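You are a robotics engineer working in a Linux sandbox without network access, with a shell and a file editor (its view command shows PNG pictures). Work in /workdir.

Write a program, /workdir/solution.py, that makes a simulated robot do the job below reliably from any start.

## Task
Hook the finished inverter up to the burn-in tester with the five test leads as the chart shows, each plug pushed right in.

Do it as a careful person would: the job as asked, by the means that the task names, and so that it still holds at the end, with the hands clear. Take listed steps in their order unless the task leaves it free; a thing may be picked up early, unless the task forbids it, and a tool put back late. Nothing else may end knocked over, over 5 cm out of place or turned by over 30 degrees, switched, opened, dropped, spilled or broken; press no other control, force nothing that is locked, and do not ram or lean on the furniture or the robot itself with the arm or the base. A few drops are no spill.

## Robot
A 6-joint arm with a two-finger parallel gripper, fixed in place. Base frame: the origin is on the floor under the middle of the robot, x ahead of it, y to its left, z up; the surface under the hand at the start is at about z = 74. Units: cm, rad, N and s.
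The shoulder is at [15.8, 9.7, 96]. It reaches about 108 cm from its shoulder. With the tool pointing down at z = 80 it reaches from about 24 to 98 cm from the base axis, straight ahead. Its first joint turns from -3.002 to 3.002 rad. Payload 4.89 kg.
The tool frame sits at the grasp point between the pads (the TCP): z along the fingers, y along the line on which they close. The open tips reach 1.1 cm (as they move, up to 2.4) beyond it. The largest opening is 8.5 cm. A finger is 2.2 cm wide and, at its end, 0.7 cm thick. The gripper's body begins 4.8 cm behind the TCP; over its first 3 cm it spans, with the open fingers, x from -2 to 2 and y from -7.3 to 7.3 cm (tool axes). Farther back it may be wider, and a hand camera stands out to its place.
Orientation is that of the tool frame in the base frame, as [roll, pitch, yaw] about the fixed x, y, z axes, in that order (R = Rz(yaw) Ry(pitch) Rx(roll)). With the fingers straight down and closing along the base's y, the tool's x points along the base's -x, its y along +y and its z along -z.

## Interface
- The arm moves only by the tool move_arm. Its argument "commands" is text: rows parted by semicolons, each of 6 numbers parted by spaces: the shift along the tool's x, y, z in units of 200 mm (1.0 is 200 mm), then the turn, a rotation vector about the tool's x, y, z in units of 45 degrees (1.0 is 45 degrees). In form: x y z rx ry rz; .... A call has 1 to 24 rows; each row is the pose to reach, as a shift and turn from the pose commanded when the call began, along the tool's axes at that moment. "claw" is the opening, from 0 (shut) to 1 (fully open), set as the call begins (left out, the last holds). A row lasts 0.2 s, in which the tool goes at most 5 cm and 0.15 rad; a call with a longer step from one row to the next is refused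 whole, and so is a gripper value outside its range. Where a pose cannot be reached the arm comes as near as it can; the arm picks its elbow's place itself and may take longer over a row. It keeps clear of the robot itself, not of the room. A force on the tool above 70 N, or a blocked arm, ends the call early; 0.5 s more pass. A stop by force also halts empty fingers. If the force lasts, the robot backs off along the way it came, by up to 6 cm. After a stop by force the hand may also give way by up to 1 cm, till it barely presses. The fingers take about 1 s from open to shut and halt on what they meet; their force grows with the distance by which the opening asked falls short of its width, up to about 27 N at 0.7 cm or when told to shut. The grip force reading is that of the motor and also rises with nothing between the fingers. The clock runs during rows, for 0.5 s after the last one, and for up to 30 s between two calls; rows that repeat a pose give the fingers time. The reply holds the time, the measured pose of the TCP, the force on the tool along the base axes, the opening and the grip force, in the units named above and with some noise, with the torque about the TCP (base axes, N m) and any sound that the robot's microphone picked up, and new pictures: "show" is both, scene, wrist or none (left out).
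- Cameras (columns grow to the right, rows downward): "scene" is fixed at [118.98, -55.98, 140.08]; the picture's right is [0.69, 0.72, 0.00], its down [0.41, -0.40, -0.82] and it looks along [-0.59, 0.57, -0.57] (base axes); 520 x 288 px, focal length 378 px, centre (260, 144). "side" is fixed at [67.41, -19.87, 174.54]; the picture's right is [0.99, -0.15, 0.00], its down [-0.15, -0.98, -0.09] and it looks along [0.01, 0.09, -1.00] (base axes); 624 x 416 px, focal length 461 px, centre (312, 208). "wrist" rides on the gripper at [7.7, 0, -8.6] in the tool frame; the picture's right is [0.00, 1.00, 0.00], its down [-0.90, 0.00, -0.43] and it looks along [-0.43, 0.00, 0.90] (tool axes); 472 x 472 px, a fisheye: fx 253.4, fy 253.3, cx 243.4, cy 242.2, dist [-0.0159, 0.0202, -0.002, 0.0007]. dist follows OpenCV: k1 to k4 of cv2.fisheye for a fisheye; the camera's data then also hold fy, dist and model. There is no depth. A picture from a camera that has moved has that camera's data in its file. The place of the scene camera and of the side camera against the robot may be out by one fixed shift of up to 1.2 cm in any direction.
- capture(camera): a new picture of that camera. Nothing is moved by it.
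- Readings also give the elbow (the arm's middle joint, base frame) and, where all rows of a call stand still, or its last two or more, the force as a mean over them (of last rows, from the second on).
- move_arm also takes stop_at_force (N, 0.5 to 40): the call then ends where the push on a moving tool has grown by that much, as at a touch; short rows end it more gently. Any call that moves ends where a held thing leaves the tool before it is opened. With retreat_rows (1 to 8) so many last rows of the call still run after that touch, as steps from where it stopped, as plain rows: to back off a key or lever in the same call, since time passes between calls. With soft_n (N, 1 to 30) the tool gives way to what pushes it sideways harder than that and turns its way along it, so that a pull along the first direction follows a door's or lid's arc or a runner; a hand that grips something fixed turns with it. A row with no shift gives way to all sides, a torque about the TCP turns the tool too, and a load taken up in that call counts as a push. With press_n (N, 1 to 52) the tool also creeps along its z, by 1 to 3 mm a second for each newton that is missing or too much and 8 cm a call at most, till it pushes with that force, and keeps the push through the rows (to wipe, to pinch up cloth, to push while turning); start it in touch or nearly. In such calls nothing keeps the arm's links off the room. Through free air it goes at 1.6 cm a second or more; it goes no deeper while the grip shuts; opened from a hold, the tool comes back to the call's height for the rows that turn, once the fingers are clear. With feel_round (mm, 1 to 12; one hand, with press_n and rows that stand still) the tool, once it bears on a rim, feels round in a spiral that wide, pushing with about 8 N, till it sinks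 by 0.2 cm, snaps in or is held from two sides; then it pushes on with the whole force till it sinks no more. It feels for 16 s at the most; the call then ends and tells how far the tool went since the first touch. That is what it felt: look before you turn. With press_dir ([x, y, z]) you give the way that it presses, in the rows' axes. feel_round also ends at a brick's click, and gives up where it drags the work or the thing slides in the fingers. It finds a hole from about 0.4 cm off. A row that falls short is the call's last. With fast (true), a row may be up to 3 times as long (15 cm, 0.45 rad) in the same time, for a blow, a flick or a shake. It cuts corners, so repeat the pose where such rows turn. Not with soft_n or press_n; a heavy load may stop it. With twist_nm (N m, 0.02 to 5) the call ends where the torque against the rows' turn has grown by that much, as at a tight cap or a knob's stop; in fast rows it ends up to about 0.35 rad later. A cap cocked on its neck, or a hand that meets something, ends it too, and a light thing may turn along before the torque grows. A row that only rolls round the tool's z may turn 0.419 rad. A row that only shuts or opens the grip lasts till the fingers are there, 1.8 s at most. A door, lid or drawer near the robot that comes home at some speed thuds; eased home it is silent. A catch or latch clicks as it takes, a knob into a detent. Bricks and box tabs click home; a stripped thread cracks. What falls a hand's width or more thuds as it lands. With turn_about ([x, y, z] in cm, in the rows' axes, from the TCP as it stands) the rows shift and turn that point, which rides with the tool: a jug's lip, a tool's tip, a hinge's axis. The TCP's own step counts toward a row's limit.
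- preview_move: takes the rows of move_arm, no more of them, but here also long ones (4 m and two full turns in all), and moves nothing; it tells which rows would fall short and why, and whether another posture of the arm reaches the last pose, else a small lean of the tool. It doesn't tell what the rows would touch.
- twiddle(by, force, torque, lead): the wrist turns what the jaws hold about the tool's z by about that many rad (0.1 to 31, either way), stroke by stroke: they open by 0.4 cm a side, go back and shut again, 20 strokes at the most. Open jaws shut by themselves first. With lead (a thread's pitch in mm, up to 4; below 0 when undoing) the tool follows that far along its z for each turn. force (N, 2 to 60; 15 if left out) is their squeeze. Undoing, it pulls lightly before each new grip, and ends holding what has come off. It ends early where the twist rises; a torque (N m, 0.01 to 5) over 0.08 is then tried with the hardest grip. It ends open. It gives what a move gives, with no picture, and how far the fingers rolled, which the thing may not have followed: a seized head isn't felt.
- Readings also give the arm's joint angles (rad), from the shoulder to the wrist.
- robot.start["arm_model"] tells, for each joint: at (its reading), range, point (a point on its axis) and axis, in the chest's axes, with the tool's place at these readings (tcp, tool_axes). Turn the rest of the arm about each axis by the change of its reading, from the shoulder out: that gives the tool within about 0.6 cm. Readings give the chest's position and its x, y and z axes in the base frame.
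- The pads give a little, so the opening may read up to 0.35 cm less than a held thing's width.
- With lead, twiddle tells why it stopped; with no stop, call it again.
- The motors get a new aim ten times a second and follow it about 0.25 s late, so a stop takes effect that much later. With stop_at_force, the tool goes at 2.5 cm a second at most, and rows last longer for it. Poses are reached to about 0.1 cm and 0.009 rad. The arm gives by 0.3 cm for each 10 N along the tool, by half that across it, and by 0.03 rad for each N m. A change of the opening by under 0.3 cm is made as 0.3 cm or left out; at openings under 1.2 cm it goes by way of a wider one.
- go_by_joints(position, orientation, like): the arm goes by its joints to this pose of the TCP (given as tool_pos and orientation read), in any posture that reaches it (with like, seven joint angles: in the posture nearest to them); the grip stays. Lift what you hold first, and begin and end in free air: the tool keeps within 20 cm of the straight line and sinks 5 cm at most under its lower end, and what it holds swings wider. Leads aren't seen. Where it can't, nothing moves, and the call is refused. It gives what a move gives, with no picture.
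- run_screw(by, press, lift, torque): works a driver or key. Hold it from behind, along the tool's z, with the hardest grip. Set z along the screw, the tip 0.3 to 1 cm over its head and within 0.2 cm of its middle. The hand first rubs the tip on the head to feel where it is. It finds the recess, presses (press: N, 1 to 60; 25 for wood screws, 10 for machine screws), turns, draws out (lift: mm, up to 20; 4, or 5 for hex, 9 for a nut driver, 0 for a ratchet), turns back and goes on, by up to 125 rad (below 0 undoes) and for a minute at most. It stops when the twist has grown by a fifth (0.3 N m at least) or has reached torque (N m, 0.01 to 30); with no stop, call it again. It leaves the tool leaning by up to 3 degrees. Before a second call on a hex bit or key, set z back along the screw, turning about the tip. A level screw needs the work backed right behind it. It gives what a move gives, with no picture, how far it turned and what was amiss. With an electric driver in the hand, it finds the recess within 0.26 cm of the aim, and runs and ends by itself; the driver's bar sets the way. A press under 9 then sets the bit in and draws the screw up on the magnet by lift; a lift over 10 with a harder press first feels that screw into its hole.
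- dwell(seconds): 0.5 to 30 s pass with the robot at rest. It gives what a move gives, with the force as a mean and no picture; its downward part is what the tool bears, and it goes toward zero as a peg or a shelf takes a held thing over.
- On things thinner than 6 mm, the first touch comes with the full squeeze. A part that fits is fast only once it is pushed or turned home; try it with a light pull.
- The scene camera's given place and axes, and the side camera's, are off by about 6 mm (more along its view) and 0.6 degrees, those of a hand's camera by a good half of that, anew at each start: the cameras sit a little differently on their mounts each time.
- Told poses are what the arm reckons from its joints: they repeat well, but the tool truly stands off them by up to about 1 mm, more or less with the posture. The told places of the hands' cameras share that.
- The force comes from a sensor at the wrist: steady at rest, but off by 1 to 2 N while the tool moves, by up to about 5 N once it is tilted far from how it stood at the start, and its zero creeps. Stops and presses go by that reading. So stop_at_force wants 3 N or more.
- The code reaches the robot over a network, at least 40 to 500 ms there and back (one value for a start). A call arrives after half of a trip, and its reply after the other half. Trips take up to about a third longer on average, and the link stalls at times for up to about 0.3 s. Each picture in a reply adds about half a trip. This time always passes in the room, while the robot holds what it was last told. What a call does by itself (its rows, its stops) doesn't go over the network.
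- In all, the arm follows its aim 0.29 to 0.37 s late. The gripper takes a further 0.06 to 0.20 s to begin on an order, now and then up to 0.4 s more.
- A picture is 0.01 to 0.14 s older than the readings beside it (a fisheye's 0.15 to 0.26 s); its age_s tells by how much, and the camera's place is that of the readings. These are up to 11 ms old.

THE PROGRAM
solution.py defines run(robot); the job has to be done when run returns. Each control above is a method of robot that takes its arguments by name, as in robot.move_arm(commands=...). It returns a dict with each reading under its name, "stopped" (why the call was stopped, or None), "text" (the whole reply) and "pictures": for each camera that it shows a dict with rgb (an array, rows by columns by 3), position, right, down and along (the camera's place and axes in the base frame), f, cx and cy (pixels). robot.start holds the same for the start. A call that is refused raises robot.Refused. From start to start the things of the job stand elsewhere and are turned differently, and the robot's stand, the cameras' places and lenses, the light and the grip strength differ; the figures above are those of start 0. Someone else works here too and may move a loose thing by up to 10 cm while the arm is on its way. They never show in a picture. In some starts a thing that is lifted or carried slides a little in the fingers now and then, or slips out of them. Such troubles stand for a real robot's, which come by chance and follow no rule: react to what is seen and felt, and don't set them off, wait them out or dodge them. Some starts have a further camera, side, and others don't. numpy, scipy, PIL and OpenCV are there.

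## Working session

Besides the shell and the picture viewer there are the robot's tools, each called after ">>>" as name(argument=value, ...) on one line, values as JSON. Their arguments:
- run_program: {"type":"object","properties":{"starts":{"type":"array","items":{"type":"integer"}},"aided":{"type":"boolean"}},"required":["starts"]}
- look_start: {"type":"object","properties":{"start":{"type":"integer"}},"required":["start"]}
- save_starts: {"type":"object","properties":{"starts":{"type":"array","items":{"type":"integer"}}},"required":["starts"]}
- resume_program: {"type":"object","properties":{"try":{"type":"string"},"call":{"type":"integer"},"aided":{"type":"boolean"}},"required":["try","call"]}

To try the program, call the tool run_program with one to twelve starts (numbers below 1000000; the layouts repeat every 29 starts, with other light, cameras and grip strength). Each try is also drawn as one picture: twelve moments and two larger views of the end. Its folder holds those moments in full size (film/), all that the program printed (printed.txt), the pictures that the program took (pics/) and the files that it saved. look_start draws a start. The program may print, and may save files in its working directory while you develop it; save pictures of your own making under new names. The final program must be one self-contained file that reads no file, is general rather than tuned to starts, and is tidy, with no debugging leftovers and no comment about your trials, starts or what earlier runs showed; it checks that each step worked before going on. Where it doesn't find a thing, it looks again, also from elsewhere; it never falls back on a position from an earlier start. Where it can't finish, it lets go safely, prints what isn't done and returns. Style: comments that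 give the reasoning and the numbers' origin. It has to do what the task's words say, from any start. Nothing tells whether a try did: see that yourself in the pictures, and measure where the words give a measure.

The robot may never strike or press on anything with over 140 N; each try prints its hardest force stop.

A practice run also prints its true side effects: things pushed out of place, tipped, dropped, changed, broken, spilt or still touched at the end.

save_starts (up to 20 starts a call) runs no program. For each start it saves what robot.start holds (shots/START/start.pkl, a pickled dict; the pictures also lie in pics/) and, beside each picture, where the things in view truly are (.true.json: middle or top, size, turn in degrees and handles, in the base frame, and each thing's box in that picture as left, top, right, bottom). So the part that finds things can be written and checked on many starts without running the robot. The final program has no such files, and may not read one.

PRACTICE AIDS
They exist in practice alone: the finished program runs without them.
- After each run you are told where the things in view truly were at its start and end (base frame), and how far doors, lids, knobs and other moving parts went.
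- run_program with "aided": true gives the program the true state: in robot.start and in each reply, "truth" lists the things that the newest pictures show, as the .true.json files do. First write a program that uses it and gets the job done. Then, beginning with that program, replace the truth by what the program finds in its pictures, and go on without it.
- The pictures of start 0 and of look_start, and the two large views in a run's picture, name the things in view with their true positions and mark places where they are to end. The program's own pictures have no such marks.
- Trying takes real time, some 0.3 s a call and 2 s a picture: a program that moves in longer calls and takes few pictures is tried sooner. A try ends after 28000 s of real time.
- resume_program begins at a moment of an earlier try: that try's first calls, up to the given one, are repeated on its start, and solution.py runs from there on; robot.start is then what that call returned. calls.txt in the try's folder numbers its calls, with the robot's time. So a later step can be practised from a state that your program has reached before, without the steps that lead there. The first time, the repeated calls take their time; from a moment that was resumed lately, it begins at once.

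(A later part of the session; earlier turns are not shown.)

```bash
cd /workdir/dev; wc -l main.py; sed -n 1,420p main.py
```

```text
1229 main.py
"""Hooks the inverter up to the burn-in tester with the five test leads, as the chart shows.

The wrist camera surveys the bench and calibrates itself on the coloured socket rings. The names on
the chart are matched with the names printed at the sockets. Each plug is then drawn from its rack,
felt into its socket and pressed until it is heard to snap. A plug that slips away is searched for,
picked up and stood upright again. Lengths are in cm, angles in degrees.
"""
import contextlib
import itertools
import math
from collections import namedtuple
from operator import itemgetter

import cv2
import numpy as np
from scipy import ndimage
from scipy.optimize import least_squares
from scipy.spatial.transform import Rotation

# Sizes of the equipment, measured in calibrated pictures.
BENCH_Z = 74.0          # from the task; a first guess only, the survey triangulates the height
BOX_HEIGHT = 5.2        # inverter and tester
RING_R = 1.15           # coloured ring round a socket; the chart's dots are as large
LABEL_OFFSET = 2.1      # a socket's name is printed this far in front of it
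PLUG_R = 0.65
PLUG_BODY = 3.2
PLUG_PIN = 1.8
SLEEVE_AT = 2.3         # the cable's sleeve leaves the plug's side this far under its top
RACKED_TOP = 5.4        # top of a plug in its rack, over the bench
CHART_HEIGHT = 27.0
CHART_AT = (0, 16.5, 8)     # a point of the chart from the middle of the sockets: along their row, back and up

# The hand.
GRIP_AHEAD = 1.0        # the grip point, the middle of the shut pads, lies this far beyond the TCP
FINGERTIP = 1.4         # and the shut tips this far beyond the grip point (2.4 beyond the TCP)
FINGER_HALF = 1.1       # half a finger's width
GRIP_DEPTH = 1.2        # grip point under a plug's top: the tips then stay 0.6 over rack or panel
CLAW = 0.35             # a 3 cm opening takes a plug and still passes between its neighbours
LIGHT_PUSH = 14         # N; enough for a straight pin to sink, too little to wedge a slanting one
MOST_LEAN = 66          # at a socket this still keeps the gripper's body over the plugs that are in
SHOULDER = (6, 0, 96)   # on the first joint's axis, by the arm's model
ROW_SHIFT, ROW_TURN = 4.5, 0.14     # cm and rad a row, a little under move_arm's limits

HUES = {"red": 0.0, "brown": 22.0, "green": 130.0, "blue": 222.0}
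HUE_WINDOWS = {"red": 8.0, "brown": 5.0, "green": 20.0, "blue": 20.0}   # the racks' wood is 11 from brown
COLOURS = [*HUES, "black"]
SURE = 0.18             # a stray plug's score when body and sleeve show by 0.6 and 0.4
MOST_TRIES = 9          # for each plug; a stray one usually takes two or three
UP = np.array([0.0, 0.0, 1.0])
LEVEL = np.eye(3)

Ring = namedtuple("Ring", "place colour rim rgb")
Grip = namedtuple("Grip", "axes tip")   # for going in: the tool's axes, and from the grip point to the pin's tip
Way = namedtuple("Way", "drawbacks place axes")     # to take a stray plug; the gravest drawback comes first


class Pose(namedtuple("Pose", "top axis cable score")):
    """Of a plug: its top face, the ways toward its pin and along its cable, and how clearly it showed."""

    @property
    def middle(self):
        return self.top + PLUG_BODY / 2 * self.axis

    @property
    def tip(self):
        return self.top + (PLUG_BODY + PLUG_PIN) * self.axis

    def seen_from(self, place, axes):
        return Pose(*np.array([self.top - place, self.axis, self.cable]) @ axes, self.score)

    @property
    def lean(self):
        """For a pose in the tool's axes: the hand's lean at which the plug is upright."""
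        return math.degrees(math.atan2(self.axis[0], self.axis[2]))


class Setback(Exception):
    """A step did not work; the message says what was seen or felt."""


# ---------------------------------------------------------------- geometry

def unit(vectors):
    return np.asarray(vectors, float) / (np.linalg.norm(vectors, axis=-1, keepdims=True) + 1e-9)


def distance(a, b):
    return float(np.linalg.norm(np.subtract(a, b)))


def heading(vector):
    return math.degrees(math.atan2(vector[1], vector[0]))


def compass(degrees):
    return np.array([math.cos(math.radians(degrees)), math.sin(math.radians(degrees)), 0.0])


def wrap(degrees):
    return (degrees + 180) % 360 - 180


def turn(axis, degrees):
    return Rotation.from_rotvec(math.radians(degrees) * unit(axis)).as_matrix()


def spokes(count):
    return np.array([compass(360 * k / count) for k in range(count)])


def grid(centre, half_u, half_v, step, axes=LEVEL):
    """Points of a plane, laid out like a picture: axes[0] to the right, axes[1] upward."""
    u, v = np.meshgrid(np.arange(-half_u, half_u, step), np.arange(half_v, -half_v, -step))
    return centre + u[..., None] * axes[0] + v[..., None] * axes[1]


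def peaks(score, least, size):
    found = zip(*np.nonzero((score >= least) & (score == ndimage.maximum_filter(score, size))))
    return sorted(found, key=lambda at: -score[at])


def ramp(value, low, high):
    return np.clip((value - low) / (high - low), 0, 1)


def hand_axes(yaw, lean=0.0, toward=None):
    """Tool axes with the fingers down and the camera behind them, looking toward the heading `yaw`.

    The fingers lean by `lean` toward the heading `toward`, by default `yaw`.
    """
    hinge = np.cross(compass(yaw if toward is None else toward), UP)
    return turn(hinge, lean) @ turn(UP, yaw) @ np.diag([-1.0, 1.0, -1.0])


def overreach(place, axes):
    """By how much the arm is too short to come down on that pose from 8 cm up; the sizes are its model's.

    The wrist is 25.2 cm behind the grip point and 13.4 cm beside the arm's plane. In that plane a link of
    10 cm, square to the tool, joins it to the long links. Of their 81.7 cm, 0.7 are kept in hand.
    """
    wrist = place + 8 * UP - 25.2 * axes[:, 2] - SHOULDER
    outward = compass(heading(wrist) - math.degrees(math.asin(min(13.4 / np.hypot(*wrist[:2]), 1))))
    link = 10 * unit([-axes[2, 2], axes[:, 2] @ outward])
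    return max(distance([wrist @ outward, wrist[2]], link) - 81.0, 0)


def within_reach(place, axes):
    """Those tool axes, leaning away from the robot as far as the reach demands: 2.3 degrees for each cm."""
    return turn(np.cross(place, UP), 2.3 * overreach(place, axes)) @ axes


def wrist_roll(place, yaw):
    """Roughly the angle of the arm's last joint, which stops at 175; the arm's plane is 15 off the hand."""
    return wrap(yaw - heading(place) + 15)


def allowed_yaw(place, yaw):
    return yaw - wrist_roll(place, yaw) + np.clip(wrist_roll(place, yaw), -165, 165)


def crowding(points, place, axes):
    """How many of the points lie in the hand at that pose, opened to CLAW; the tips' last 0.3 cm may touch.

    The outline is that of body, linkage, knuckles and fingers; a bar across the body holds the camera.
    """
    x, y, z = ((points - place) @ axes).T
    stations = (-8.8, -5.8, -3.3, -2.7, 0.2, FINGERTIP - 0.3)
    gripper = ((np.abs(x) < np.interp(z, stations, (3.8, 2.0, 1.2, 1.2, 1.2, 1.2), right=0))
               & (np.abs(y) < np.interp(z, stations, (6.6, 6.0, 4.9, 3.0, 2.75, 2.3))))
    between_fingers = (np.abs(y) < 0.9) & (z > -3.3)
    bar = (-6.7 < x) & (x < 9.3) & (np.abs(y) < 2.3) & (z < -9.3)
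    return int(np.sum(gripper & ~between_fingers | bar))


# ---------------------------------------------------------------- pictures

class View:
    """A picture with its camera. `mount` corrects the told pose: a shift and a turn in camera axes."""

    def __init__(self, picture, mount):
        self.rgb = picture["rgb"].astype(np.float32)
        self.told_place = np.array(picture["position"], float)
        self.told_axes = Rotation.from_matrix([picture["right"], picture["down"], picture["along"]]).as_matrix()
        self.focal = np.array([picture["f"], picture.get("fy", picture["f"])])
        self.centre = np.array([picture["cx"], picture["cy"]])
        self.dist = picture.get("dist")
        self.mount = mount

    def without_gripper(self):
        """Blanks the wrist picture's dark corners and the wedge that the fingers fill (in rad off axis)."""
        rows, cols = np.indices(self.rgb.shape[:2])
        right, down = (cols - self.centre[0]) / self.focal[0], (rows - self.centre[1]) / self.focal[1]
        fingers = down > 0.055 + 0.5 * np.maximum(np.abs(right) - 0.22, 0)
        self.rgb[fingers | (np.hypot(right, down) > 1.1)] = np.nan
        return self

    def pose(self, mount=None):
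        mount = self.mount if mount is None else mount
        return (self.told_place + mount[:3] @ self.told_axes,
                Rotation.from_rotvec(mount[3:]).as_matrix() @ self.told_axes)

    def project(self, points, mount=None):
        place, axes = self.pose(mount)
        local = (points - place) @ axes.T
        off_axis = np.maximum(np.hypot(local[..., 0], local[..., 1]), 1e-9)
        if self.dist is None:
            radius = off_axis / np.maximum(local[..., 2], 1e-3)
        else:
            angle = np.minimum(np.arctan2(off_axis, local[..., 2]), 1.6)
            radius = angle * np.polyval([*self.dist[::-1], 1.0], angle ** 2)
        return local[..., :2] * (radius / off_axis)[..., None] * self.focal + self.centre

    def sample(self, points, image=None):
        """The colours (or `image`'s values) at a two-dimensional array of points; NaN out of sight."""
        pixels = self.project(points).astype(np.float32)
        return cv2.remap(self.rgb if image is None else image, pixels[..., 0], pixels[..., 1], cv2.INTER_LINEAR,
                         borderValue=(np.nan,) * 3)

    def shows(self, place, radius):
        return bool(np.isfinite(self.sample(place + radius * spokes(8)[None])).all())


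def hsv(rgb):
    """Hue in degrees, saturation from 0 to 1 and value from 0 to 255."""
    flat = np.nan_to_num(rgb).astype(np.float32).reshape(1, -1, 3)
    return np.moveaxis(cv2.cvtColor(flat, cv2.COLOR_RGB2HSV).reshape(np.shape(rgb)), -1, 0)


def name_colour(rgb):
    hue, saturation, _ = hsv(rgb)
    return "black" if saturation < 0.3 else min(HUES, key=lambda name: abs(wrap(hue - HUES[name])))


# ---------------------------------------------------------------- sockets

def fit_rim(view, centre, axes):
    """Fits a circle to the dark-to-light edge round `centre`; gives its middle and the share of rim on it."""
    ways = spokes(48)
    radii = RING_R + np.arange(-0.5, 0.51, 0.025)
    terms = np.c_[ways[:, :2], np.ones(len(ways))]      # shift in the plane, change of radius
    for _ in range(2):
        profiles = view.sample(centre + (ways @ axes)[:, None] * radii[:, None]).sum(-1)
        edge = np.nan_to_num(ndimage.gaussian_filter1d(profiles, 2.0, axis=1, order=1))[:, 4:-4]
        weight = np.clip(edge.max(1) / max(np.percentile(edge.max(1), 70), 1e-6), 0, 1)
        found = radii[4:-4][edge.argmax(1)] - RING_R
        fit = np.zeros(3)
        for tolerance in (0.3, 0.2, 0.12, 0.08, 0.05, 0.05):    # a cable across the rim drops out by steps
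            trusted = terms.T * weight / (1 + ((found - terms @ fit) / tolerance) ** 2) ** 2
            fit = np.linalg.solve(trusted @ terms + np.diag([0.1, 0.1, 2.0]), trusted @ found)
        centre = centre + fit[:2] @ axes[:2]
    return centre, float(np.mean((np.abs(found - terms @ fit) < 0.09) & (weight > 0.3)))


def find_rings(view, centre, half, least, axes=LEVEL):
    """Coloured discs on a light ground in a plane, with at least the share `least` of their rim in sight."""
    step = 0.15
    points = grid(centre, half, half, step, axes)
    light = np.log(view.sample(points).min(-1) + 8)

    def light_at(offset):
        warp = np.float32([[1, 0, -offset[0] / step], [0, 1, offset[1] / step]])
        return cv2.warpAffine(light, warp, light.shape[::-1], borderValue=np.nan)

    # Each spoke casts one vote at most, so that a few strong edges cannot pass for a disc.
    votes = [np.clip((light_at(way * (RING_R + 0.3)) - light_at(way * (RING_R - 0.3))) / 0.3, -1, 1)
             for way in spokes(16)]
    rings = []
    for at in peaks(cv2.GaussianBlur(np.nan_to_num(votes).mean(0), (0, 0), 1.0), least, 15):
        place, rim = fit_rim(view, points[at], axes)
        band = view.sample(place + 0.75 * (spokes(24) @ axes)[None])[0]
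        if rim >= least and np.isfinite(band).any():
            rgb = np.nanmedian(band, 0)
            rings.append(Ring(place, name_colour(rgb), rim, rgb))
    return rings


def follow_rings(views, centre):
    """For each ring that at least three views agree on, its sightings by the view's index.

    The chart's dots lie in another plane, so they land somewhere else in each view and drop out.
    """
    tracks = []
    for index, view in enumerate(views):
        for ring in find_rings(view, centre, 36, 0.85):
            near = [track for track in tracks if index not in track
                    and any(distance(ring.place, other.place) < 1.5 for other in track.values())]
            if near:
                near[0][index] = ring
            else:
                tracks.append({index: ring})
    return [track for track in tracks if len(track) >= 3]


def adjust(views, tracks):
    """Fits the rings' places and the camera's mount to all sightings; also gives the misfit in pixels."""
    seen = [[k for k, track in enumerate(tracks) if index in track] for index in range(len(views))]
    pixels = [view.project(np.reshape([tracks[k][index].place for k in seen[index]], (-1, 3)))
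              for index, view in enumerate(views)]
    first = np.array([next(iter(track.values())).place for track in tracks])

    def places(guess):
        return np.c_[guess[7:].reshape(-1, 2), np.full(len(tracks), guess[6])]

    def misses(guess):
        return np.concatenate([(view.project(places(guess)[ks], guess[:6]) - at).ravel()
                               for view, ks, at in zip(views, seen, pixels)])

    # Rims are good to 0.2 px; by the task's figures the mount is some 0.35 cm and 0.007 rad off.
    best = least_squares(lambda guess: np.r_[misses(guess) / 0.2, guess[:3] / 0.35, guess[3:6] / 0.007],
                         np.r_[views[0].mount, first[0, 2], first[:, :2].ravel()], loss="soft_l1", x_scale="jac").x
    return places(best), best[:6], np.percentile(np.abs(misses(best)), 90)


def calibrate(views, centre):
    """Finds the sockets and corrects the views' mount, whose told value is too rough for a 0.4 cm hole.

    The hand is turned differently in each view, so the rings agree only for the true mount.
    """
    for _ in range(2):      # the second round sees the rings through the corrected camera
        tracks = follow_rings(views, centre)
        if len(tracks) < 2 * len(COLOURS):
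            raise Setback(f"only {len(tracks)} sockets were seen")
        places, mount, misfit = adjust(views, tracks)
        centre = places.mean(0)
        for view in views:
            view.mount = mount
    # The first and last view show everything, so a box that was moved meanwhile is missing from one.
    if misfit > 1.0 or any(sum(index not in track for track in tracks) > 2 for index in (0, len(views) - 1)):
        raise Setback("the pictures of the sockets do not agree")
    colours = [np.median([ring.rgb for ring in track.values()], 0) for track in tracks]
    return [Ring(place, name_colour(rgb), 1.0, rgb) for place, rgb in zip(places, colours)]


class Box:
    """The inverter or the tester as a rigid pattern of rings, which someone may shift."""

    def __init__(self, name, rings):
        self.name = name
        self.places = np.array([ring.place for ring in rings])
        self.colours = [ring.colour for ring in rings]

    def laid_on(self, pairs):
        """The pattern, shifted and turned onto pairs of (its socket's index, ring seen)."""
        weights = np.array([ring.rim for _, ring in pairs]) ** 4
        old, new = self.places[[k for k, _ in pairs]], np.array([ring.place for _, ring in pairs])
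        old_middle, new_middle = weights @ old / weights.sum(), weights @ new / weights.sum()
        a, b = old - old_middle, new - new_middle
        angle = heading([weights @ np.sum(a * b, 1), weights @ np.cross(a, b)[:, 2]]) if len(pairs) > 1 else 0.0
        return (self.places - old_middle) @ turn(UP, angle).T + new_middle

    def follow(self, view):
        """Updates the box's place from a picture; gives the indices of the sockets that were seen."""
        rings = find_rings(view, self.places.mean(0), 24, 0.5)
        pairs = [(k, ring) for k, colour in enumerate(self.colours) for ring in rings if ring.colour == colour]

        def agreeing(places):
            return [(k, ring) for k, ring in pairs if distance(places[k], ring.place) < 0.5]

        best = agreeing(self.places)
        for (j, a), (k, b) in itertools.combinations(pairs, 2):
            if j != k and abs(distance(a.place, b.place) - distance(*self.places[[j, k]])) < 0.4:
                others = agreeing(self.laid_on([(j, a), (k, b)]))
                if len(others) > max(len(best), 2):     # any two rings fit somewhere; a move takes three
                    best = others
        if best:
            self.places = self.laid_on(best)
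        return [k for k, _ in best]


# ---------------------------------------------------------------- chart

def lettering(view, centre, half_u, half_v, axes):
    """The line of print in a patch, cut to its outline and scaled to one size for comparing.

    Blur makes a minus sign faint, so there is one version for each of two ink thresholds.
    """
    grey = view.sample(grid(centre, half_u, half_v, half_v / 30, axes)).mean(-1)
    if not np.isfinite(grey).all():
        return []
    ink = 1 - grey / (ndimage.grey_closing(grey, 30) + 1)       # closing over half the height leaves bare paper
    versions = []
    for share in (0.3, 0.45):
        blots, _ = ndimage.label(ink > max(share * np.percentile(ink, 99), 0.05))
        cut = np.r_[0, blots[0], blots[-1], blots[:, 0], blots[:, -1]]      # bits of rings or of other lines
        rows, cols = np.nonzero(~np.isin(blots, cut))
        if len(rows) > 40:
            line = ink[rows.min():rows.max() + 1, cols.min():cols.max() + 1]
            line = cv2.GaussianBlur(cv2.resize(line, (64, 20), interpolation=cv2.INTER_AREA), (0, 0), 1.5)
            versions.append(unit((line - line.mean()).ravel()))
    return versions


def read_chart(view, centre, axes):
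    """For each lead's colour, the print at the left (inverter) and right (tester) end of its bar."""
    entries = {}
    for a, b in itertools.permutations(find_rings(view, centre, 22, 0.6, axes), 2):
        span = (b.place - a.place) @ axes[0]
        if a.colour != b.colour or span < 6:
            continue
        paper = view.sample(a.place + 1.5 * (spokes(8) @ axes)[None]).min(-1).max()
        if not (view.sample(np.linspace(a.place, b.place, 20)[None]).min(-1) < 0.7 * paper).all():
            continue
        along = unit(b.place - a.place)
        frame = np.array([along, np.cross(axes[2], along), axes[2]])
        # The names begin just past the dots and are up to two thirds as long as the bar.
        entries[a.colour] = [lettering(view, dot.place + way * 0.48 * span * along, 0.38 * span, 0.12 * span, frame)
                             for dot, way in ((a, -1), (b, 1))]
    return entries


def named_socket(name, labels):
    """The key of the label that reads like `name`, or None if none clearly does.

    "24 V" correlates with itself by over 0.9 and with "12 V" by up to 0.8, so the bar is high
    where a colour has more sockets than its lead needs.
    """
    scores = {key: max((a @ b for a in name for b in label), default=0.0) for key, label in labels.items()}
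    second, best = ([0.0, 0.0] + sorted(scores.values()))[-2:]
    return max(scores, key=scores.get) if best > max(0.86 if len(labels) > 2 else 0.6, second + 0.08) else None
```

```bash
cd /workdir/dev; sed -n 420,840p main.py
```

```text
# ---------------------------------------------------------------- plugs

def likeness(rgb, colour, hues):
    """A measure that is about 1 higher on a lead of that colour than beside it; NaN out of sight.

    Shade and gloss leave the hue alone, so it is compared with `hues`, taken from the socket rings
    in the same light. Black has no hue; it is just darker than all that is round it.
    """
    hue, saturation, value = hsv(rgb)
    if colour == "black":
        like = -2.0 * np.log(value + 8)
    else:
        like = np.exp(-0.5 * (wrap(hue - hues[colour]) / HUE_WINDOWS[colour]) ** 2) * ramp(saturation, 0.2, 0.4)
    return np.where(np.isfinite(rgb[..., 0]), like, np.nan).astype(np.float32)


def agreed(scores):
    """The mean over the views that show a place; if just one of several does, it counts half."""
    return np.nansum(scores, 0) / np.maximum(np.isfinite(scores).sum(0), min(len(scores), 2))


def upright_score(view, tops, like, strict):
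    """How clearly a plug stands under each of a grid of tops, up to 1, by a picture of its likeness.

    It has to stand out on both flanks and beyond its top; if `strict`, all round the far side
    of the top, which no strip of shadow does but its own cable may spoil in a single view.
    """
    side = unit(np.cross(tops - view.pose()[0], UP))
    beyond = np.cross(UP, side)

    def contrast(depth, way):
        inside, outside = (view.sample(tops - depth * UP + reach * way, like) for reach in (0.3, 1.0))
        return np.tanh(1.5 * (inside - outside))

    flanks = [np.mean([contrast(depth, way) for depth in (0.2, 1.0, 1.8)], 0) for way in (side, -side)]
    rim = [contrast(0.0, way) for way in (beyond, 0.71 * (beyond + side), 0.71 * (beyond - side))]
    return np.min(flanks + (rim if strict else [np.max(rim, 0)]), 0)


def spot_plugs(views, tops, colour, hues, least):
    """Those of a grid of tops under which the views agree on an upright plug, the clearest first."""
    scores = [upright_score(view, tops, likeness(view.rgb, colour, hues), len(views) > 1) for view in views]
    return [tops[at] for at in peaks(ndimage.gaussian_filter(agreed(scores), 0.7), least, 9)]


def outline_strength(view, tops):
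    """How well an upright plug's outline lies on the picture's edges, for each of a list of tops."""
    side = unit(np.cross(tops.mean(0) - view.pose()[0], UP))
    outline = [(0.0, way) for way in spokes(20)] + list(itertools.product(np.arange(0.3, 2.5, 0.3), (side, -side)))
    inside, outside = (view.sample(tops[:, None] + [way * (PLUG_R + gap) - depth * UP for depth, way in outline])
                       for gap in (-0.09, 0.09))
    # The root keeps a few strong edges from outweighing many faint ones.
    return np.sqrt(np.linalg.norm(inside - outside, axis=-1)).mean(1)


def fit_plug(views, top):
    """Refines the top of an upright plug to about 0.2 cm, coarse to fine."""
    views = [view for view in views if view.shows(top, 1.6)]
    for reach in (0.9, 0.15) if views else ():
        tops = grid(top, reach, reach, reach / 9).reshape(-1, 3)
        top = tops[np.nansum([outline_strength(view, tops) for view in views], 0).argmax()]
    return top


class Sighting:
    """Several views of one lead, for finding a plug that may lie anyhow."""

    def __init__(self, views, colour, hues):
        self.pictures = [(view, likeness(view.rgb, colour, hues)) for view in views]

    def stands_in(self, socket):
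        """Whether all views show the lead's colour where a plug's top would be; a bare ring fools only one."""
        top, panel = socket + (PLUG_BODY - 0.2) * UP + 0.3 * spokes(8), socket + 2.2 * spokes(16)
        contrasts = [np.median(view.sample(top[None], like)) - np.median(view.sample(panel[None], like))
                     for view, like in self.pictures if view.shows(top[0], 0.7) and view.shows(socket, 2.3)]
        return min(contrasts, default=0) > 0.4

    def thick_spots(self, points):
        """Those of a block of points where the lead is thicker than its cable but not as wide as a ring."""
        patches = []
        for view, like in self.pictures:
            scale = view.focal[0] / (view.pose()[0][2] - points[..., 2].mean())     # pixels a cm
            discs = [cv2.getStructuringElement(cv2.MORPH_ELLIPSE, (2 * round(r * scale) + 1,) * 2) for r in (0.35, 1.0)]
            narrow, wide = (cv2.morphologyEx(np.nan_to_num(like, nan=np.nanmin(like)), cv2.MORPH_OPEN, disc)
                            for disc in discs)
            patch = np.where(np.isfinite(like), np.tanh(1.5 * (narrow - wide)), np.nan)
            patches.append([view.sample(layer, patch) for layer in points])
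        return [points[at] for at in peaks(ndimage.gaussian_filter(agreed(patches), 1.0), 0.2, 7)]

    def body_score(self, middles, axes, blur):
        """How well each body's outline parts the lead's colour from the rest and lies on an edge."""
        scores = []
        for view, like in self.pictures:
            sight = unit(middles - view.pose()[0])
            side = unit(np.cross(sight, axes))
            ahead, bulge = np.cross(side, sight), np.cross(side, axes)
            bulge *= np.sign(np.sum(bulge * ahead, -1, keepdims=True))      # where an end's rim sticks out
            outline = [(at * axes + way * PLUG_R * side, way * side)
                       for way in (1, -1) for at in (-1.3, -0.45, 0.45, 1.3)]
            outline += [(way * (PLUG_BODY / 2 * axes + PLUG_R * (u * bulge + v * side)), way * (u * ahead + v * side))
                        for way in (1, -1) for u, v, _ in map(compass, (-60, -20, 20, 60))]
            offsets, outward = np.moveaxis(np.array(outline), 1, 0)
            # The hue bleeds over an outline, so it is compared farther out than the plain colours.
            inner, outer = (view.sample(middles + offsets + gap * outward, like) for gap in (-blur - 0.1, blur + 0.2))
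            near, far = (view.sample(middles + offsets + gap * outward) for gap in (-blur, blur))
            contrast = np.tanh(1.5 * (inner - outer))
            edge = np.sqrt(np.linalg.norm(near - far, axis=-1) / 100).clip(0, 1) * (contrast > -0.1)
            parts = ((contrast + edge) / 2).reshape(4, 4, -1).mean(1)       # two flanks, two ends
            scores.append(0.7 * parts.mean(0) + 0.3 * parts[:2].min(0))     # any edge makes one flank
        return agreed(scores)

    def with_cable(self, top, axis, body_score):
        """The pose of the plug with that top and axis, turned so that its sleeve shows best."""
        across = unit(np.cross(axis, [0.1, 0.2, 1.0]))      # with any vector that the axis is unlikely to be
        ways = spokes(48)[:, :2] @ [across, np.cross(axis, across)]
        sleeves = top + SLEEVE_AT * axis + np.linspace(0.95, 2.0, 4)[:, None, None] * ways
        scores = []
        for view, like in self.pictures:
            beside = 0.55 * unit(np.cross(top - view.pose()[0], ways))
            on, left, right = (view.sample(sleeves + way * beside, like) for way in (0, 1, -1))
            scores.append(np.tanh(1.5 * (on - np.maximum(left, right))).mean(0))
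        score = ndimage.gaussian_filter1d(agreed(scores), 1.0, mode="wrap")
        # A crossing of cables has no body and a shadow no sleeve, but a sleeve may lie on a ring.
        return Pose(top, axis, ways[score.argmax()], body_score ** 2 * (0.2 + 0.8 * score.max()))

    def fit(self, near):
        """The best pose near a place, by trying ever smaller changes of the dozen best so far."""
        random = np.random.default_rng(0)
        middles, axes = near[None], UP[None]
        for spread, swing, blur in ((0.7, 9.0, 0.25), (0.4, 0.4, 0.2), (0.3, 0.25, 0.15),
                                    (0.2, 0.15, 0.12), (0.1, 0.1, 0.08), (0.05, 0.05, 0.08)):
            parents = random.integers(len(middles), size=1500)
            middles = np.r_[middles, middles[parents] + random.normal(0, spread, (len(parents), 3))]
            axes = np.r_[axes, unit(axes[parents] + random.normal(0, swing, (len(parents), 3)))]
            scores = self.body_score(middles, axes, blur)
            best = np.argsort(-scores)[:12]
            middles, axes = middles[best], axes[best]
        # The sleeve is near the pin, which tells the two ends apart.
        return max((self.with_cable(middles[0] - PLUG_BODY / 2 * axis, axis, max(scores.max(), 0))
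                    for axis in (axes[0], -axes[0])), key=lambda pose: pose.score)


class Plug:
    """One end of a lead: where it stands in its rack and which socket the chart gives it."""

    def __init__(self, colour, rack, other_rack, box, index):
        self.colour, self.box, self.index = colour, box, index
        self.name = f"{colour} lead's plug for the {box.name}"
        self.rack = Pose(rack, -UP, unit(other_rack - rack), 1.0)       # the lead runs straight from rack to rack
        self.tries = 0
        self.misses = 0     # grips and presses in a row that came to nothing
        self.home = False

    @property
    def socket(self):
        return self.box.places[self.index]


# ---------------------------------------------------------------- arm

class Arm:
    """Moves the grip point to poses in the base frame and keeps the latest readings."""

    def __init__(self, robot):
        self.robot = robot
        self.aim = None
        self.held = None        # the pose of the plug that was last gripped, in the tool's axes
        self.snapped = False    # whether a plug was heard to snap home since this was last cleared
        self.note(robot.start)
        self.camera = self.axes.T @ (np.array(robot.start["pictures"]["wrist"]["position"]) - self.place)

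    def note(self, reply):
        self.reply = reply
        self.axes = Rotation.from_euler("xyz", reply["orientation"]).as_matrix()
        self.place = np.array(reply["tool_pos"]) + GRIP_AHEAD * self.axes[:, 2]
        self.gap = reply["finger_gap"]
        self.stopped = reply["stopped"]
        self.snapped |= "snap" in str(reply.get("heard"))
        # Rows count from the commanded pose. It is tracked here, but after a stop, a press or a
        # pose out of reach the robot goes on from where it stands.
        if (self.aim is None or self.stopped or distance(self.aim[0], self.place) > 0.2
                or Rotation.from_matrix(self.aim[1].T @ self.axes).magnitude() > 0.015):
            self.aim = self.place, self.axes

    def move(self, place=None, axes=None, rest=0, **options):
        """Goes in a straight line, then stands for `rest` rows; the options are those of move_arm."""
        start, frame = self.aim
        place = start if place is None else np.asarray(place, float)
        axes = frame if axes is None else axes
        shift = frame.T @ (place - start - GRIP_AHEAD * (axes[:, 2] - frame[:, 2]))
        twist = Rotation.from_matrix(frame.T @ axes).as_rotvec()
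        count = max(1, math.ceil(max(np.linalg.norm(shift) / ROW_SHIFT, np.linalg.norm(twist) / ROW_TURN)))
        if count + rest > 24:
            self.move((start + place) / 2, frame @ Rotation.from_rotvec(twist / 2).as_matrix())
            if not self.stopped:
                self.move(place, axes, rest, **options)
            return
        last = np.r_[shift / 20, twist / (np.pi / 4)]
        rows = [last * min(row / count, 1) for row in range(1, count + rest + 1)]
        self.aim = place, axes
        self.note(self.robot.move_arm(commands=";".join(" ".join(f"{value:.5f}" for value in row) for row in rows),
                                      **options))

    def travel(self, place=None, axes=None, **options):
        """A move through free air, which nothing should stop."""
        if axes is not None:
            middle = (self.aim[0] + place) / 2
            now, then = (wrist_roll(middle, heading(-frame[:, 0])) for frame in (self.aim[1], axes))
            if abs(then - now) > 150:       # the short way round might lead past the last joint's stop
                self.travel(middle, within_reach(middle, hand_axes(heading(-axes[:, 0]) - (then - now) / 2)))
        self.move(place, axes, **options)
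        if axes is not None and "out of reach" in self.reply["text"]:       # nearer the base there is room to turn
            inward = -8 * compass(heading(place))
            self.move(self.place + inward)
            self.move(place + inward, axes)
            self.move(place, axes, **options)
        if self.stopped:
            raise Setback(f"the arm was stopped on its way: {self.stopped}")

    def rise_to(self, z, **options):
        self.travel([*self.aim[0][:2], max(z, self.aim[0][2])], **options)

    def press_down(self, newtons, rows, shift=0.0, **options):
        down = [float(part) for part in self.aim[1].T @ -UP]
        self.move(self.aim[0] + shift, rest=rows, press_n=newtons, press_dir=down, **options)

    def press_home(self, forces):
        """Presses with rising forces until a snap is heard; one big step would end in a blow as the plug gives."""
        for newtons in forces:
            if not self.snapped:
                self.press_down(newtons, 9)

    def lower_to(self, place):
        """Lowers the open hand; it ends 0.1 cm short of any touch, as shutting moves the tips on."""
        self.move(place - 0.1 * UP, stop_at_force=4)
        self.travel(self.place + 0.1 * UP)

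    def shut_on(self, pose):
        self.move(claw=0)
        self.held = pose.seen_from(self.place, self.axes)

    def holds_something(self):
        return 0.15 < self.gap < 2.5 and self.reply["gripper_force"] > 5

    def holds_plug(self):
        return abs(self.gap - 2 * PLUG_R) < 0.35    # the give of the pads


# ---------------------------------------------------------------- the job

class HookUp:
    def __init__(self, robot):
        self.robot = robot
        self.arm = Arm(robot)
        self.mount = np.zeros(6)
        self.centre = np.array([65.0, 0.0, BENCH_Z + BOX_HEIGHT])   # middle of the arm's reach, till sockets are seen
        self.along = self.back = None       # along the row of sockets, away from the robot; toward the chart
        self.hues = {}
        self.boxes = []
        self.leads = {}                     # colour: (plug for the inverter, plug for the tester)

    @property
    def panel_z(self):
        return self.centre[2]

    @property
    def frame(self):
        return np.array([self.along, self.back, UP])

    @property
    def chart_axes(self):
        """Right, up and outward on the chart, which leans back by some 30 degrees behind the boxes."""
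        right = np.cross(self.back, UP)
        return np.array([right, self.back, UP]) @ turn(right, 60).T

    @property
    def over_chart(self):
        return self.panel_z - BOX_HEIGHT + CHART_HEIGHT + 5

    def look(self, place=None, axes=None, **options):
        """A wrist view from that pose; the extra row lets the arm settle, as the picture lags."""
        self.arm.travel(place, axes, rest=1, show="wrist", **options)
        return View(self.arm.reply["pictures"]["wrist"], self.mount).without_gripper()

    def look_at(self, target, yaw, span, lean=None, toward=None):
        """A view from `span` away with the target well clear of the fingers.

        Unless told otherwise the hand leans away from the robot for far targets and toward it
        for near ones, which keeps all of them in reach.
        """
        if lean is None:
            lean, toward = np.clip(np.hypot(*target[:2]) - 65, -15, 25), heading(target)
        axes = hand_axes(yaw, lean, toward)
        return self.look(target - span * axes[:, 2] - axes @ self.arm.camera, axes)

    def bench_heading(self, degrees):
        """A heading counted from the row of sockets: 90 is toward the chart."""
        return heading(compass(degrees)[:2] @ [self.along, self.back])

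    # ------------------------------------------------------------ survey

    def find_sockets(self):
        """Finds the middle of the sockets, the way their row runs and which side is the front."""
        aims = []
        for camera in ("scene", "side"):
            if camera in self.robot.start["pictures"]:
                picture = self.robot.capture(camera=camera)["pictures"][camera]
                rings = find_rings(View(picture, np.zeros(6)), self.centre, 50, 0.7)
                if len(rings) >= 5:
                    aims.append(np.mean([ring.place for ring in rings], 0))
                    break
        aims += [np.r_[65 * compass(way)[:2], self.panel_z] for way in (0, 30, -30)]
        self.arm.rise_to(self.over_chart, claw=CLAW)
        for aim in aims:
            for _ in range(2):      # a glimpse of some sockets tells where to look next
                view = self.look_at(aim, -90, 38, lean=0)
                places = np.array([ring.place for ring in find_rings(view, aim, 45, 0.85)])
                if len(places) >= 2 * len(COLOURS):
                    return self.take_bearings(view, places)
                if len(places) < 3:
                    break
                aim = places.mean(0)
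        raise Setback("the sockets were not found")

    def take_bearings(self, view, places):
        def in_line(pair):
            return np.sum(np.abs(np.cross(places - pair[0], unit(pair[1] - pair[0]))[:, 2]) < 0.6), distance(*pair)

        def print_on(side):
            return np.nanmedian([view.sample(grid(place + LABEL_OFFSET * side, 0.6, 0.6, 0.1)).mean(-1).std()
                                 for place in places])

        a, b = max(itertools.combinations(places, 2), key=in_line)
        self.centre = places.mean(0)
        self.along = unit(b - a) * math.copysign(1, (b - a) @ self.centre)
        self.back = min((way * np.cross(UP, self.along) for way in (1, -1)), key=print_on)

    def survey(self, shift):
        """Looks the bench over and works out which plug goes where; `shift` varies the viewpoints."""
        self.find_sockets()
        origin = self.centre + shift @ self.frame

        def view_of(u, v, yaw, span):
            return self.look_at(origin + [u, v, 0] @ self.frame, self.bench_heading(yaw), span)

        chart = origin + CHART_AT @ self.frame      # reading it forgives 7 cm of error
        text_axes = np.array([np.cross(self.back, UP), self.back, UP])
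        views = [self.look_at(origin, self.bench_heading(-90), 38, lean=0)]
        chart_view = self.look_at(chart, self.bench_heading(-90), 28, lean=35, toward=heading(self.back))
        # Each box's print and each rack from close by and from two sides, then all from behind.
        views += [view_of(11, -3, -90, 22), view_of(-16, -6, -75, 23), view_of(-17, -9, 0, 24),
                  view_of(14, -10, 0, 25), view_of(16, -9, 60, 26)]
        self.arm.rise_to(self.over_chart)
        views.append(self.look_at(origin - 4 * self.back, self.bench_heading(90), 38, lean=0))

        rings = calibrate(views, self.centre)
        self.mount = chart_view.mount = views[0].mount
        self.centre = np.mean([ring.place for ring in rings], 0)
        self.hues = {colour: hsv(np.median([ring.rgb for ring in rings if ring.colour == colour] or [UP], 0))[0]
                     for colour in HUES}
        entries = read_chart(chart_view, chart, self.chart_axes)
        wiring = {}
        for colour, names in entries.items():
            labels = {k: [line for view in views
                          for line in lettering(view, ring.place - LABEL_OFFSET * self.back, 2.1, 0.85, text_axes)]
                      for k, ring in enumerate(rings) if ring.colour == colour}
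            ends = [named_socket(name, labels) for name in names]
            if None not in ends and ends[0] != ends[1]:
                wiring[colour] = ends
        if not wiring:
            raise Setback("the chart could not be read")
        self.pair_up(rings, wiring, self.find_racked_plugs(views))

    def find_racked_plugs(self, views):
        """For each colour the tops of its two plugs, one on either side in front of the boxes."""
        racked, taken = {}, []
        for colour in COLOURS:      # black comes last, as the shaded side of any plug is dark too
            ends = []
            for side in (-1, 1):
                middle = self.centre + [18 * side, -17, RACKED_TOP - BOX_HEIGHT] @ self.frame
                tops = grid(middle, 16, 12, 0.25, self.frame)
                spots = spot_plugs(views, tops, colour, self.hues, 0.5 if colour == "black" else 0.2)
                ends += [fit_plug(views, top) for top in spots if all(distance(top, other) > 1.5 for other in taken)][:1]
            taken += ends
            if len(ends) == 2:
                racked[colour] = ends
        return racked

    def pair_up(self, rings, wiring, racked):
        """Sorts the sockets into the two boxes and gives each plug the socket on its own side."""
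        def box_of(ring):
            return min((distance(ring.place, rings[ends[side]].place), side)
                       for ends in wiring.values() for side in (0, 1))[1]

        members = [[k for k, ring in enumerate(rings) if box_of(ring) == side] for side in (0, 1)]
        colours = wiring.keys() & racked.keys()
        if len(colours) < len(self.leads):
            raise Setback("it showed less than the one before")
        self.boxes = [Box(name, [rings[k] for k in ks]) for name, ks in zip(("inverter", "tester"), members)]
        self.leads = {}
        for colour in colours:
            tops = sorted(racked[colour], key=lambda top: distance(top, self.boxes[0].places.mean(0)))
            self.leads[colour] = [Plug(colour, tops[side], tops[1 - side], self.boxes[side],
                                       members[side].index(wiring[colour][side])) for side in (0, 1)]

    # ------------------------------------------------------------ an upright plug

    @property
    def clear_z(self):
        """Height at which a pin passes over the plugs that are in."""
        return self.panel_z + PLUG_BODY + 1.3

    @property
    def carry_z(self):
        return self.clear_z + PLUG_PIN + PLUG_BODY - GRIP_DEPTH

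    def partner(self, plug):
        return next(end for end in self.leads[plug.colour] if end is not plug)
```

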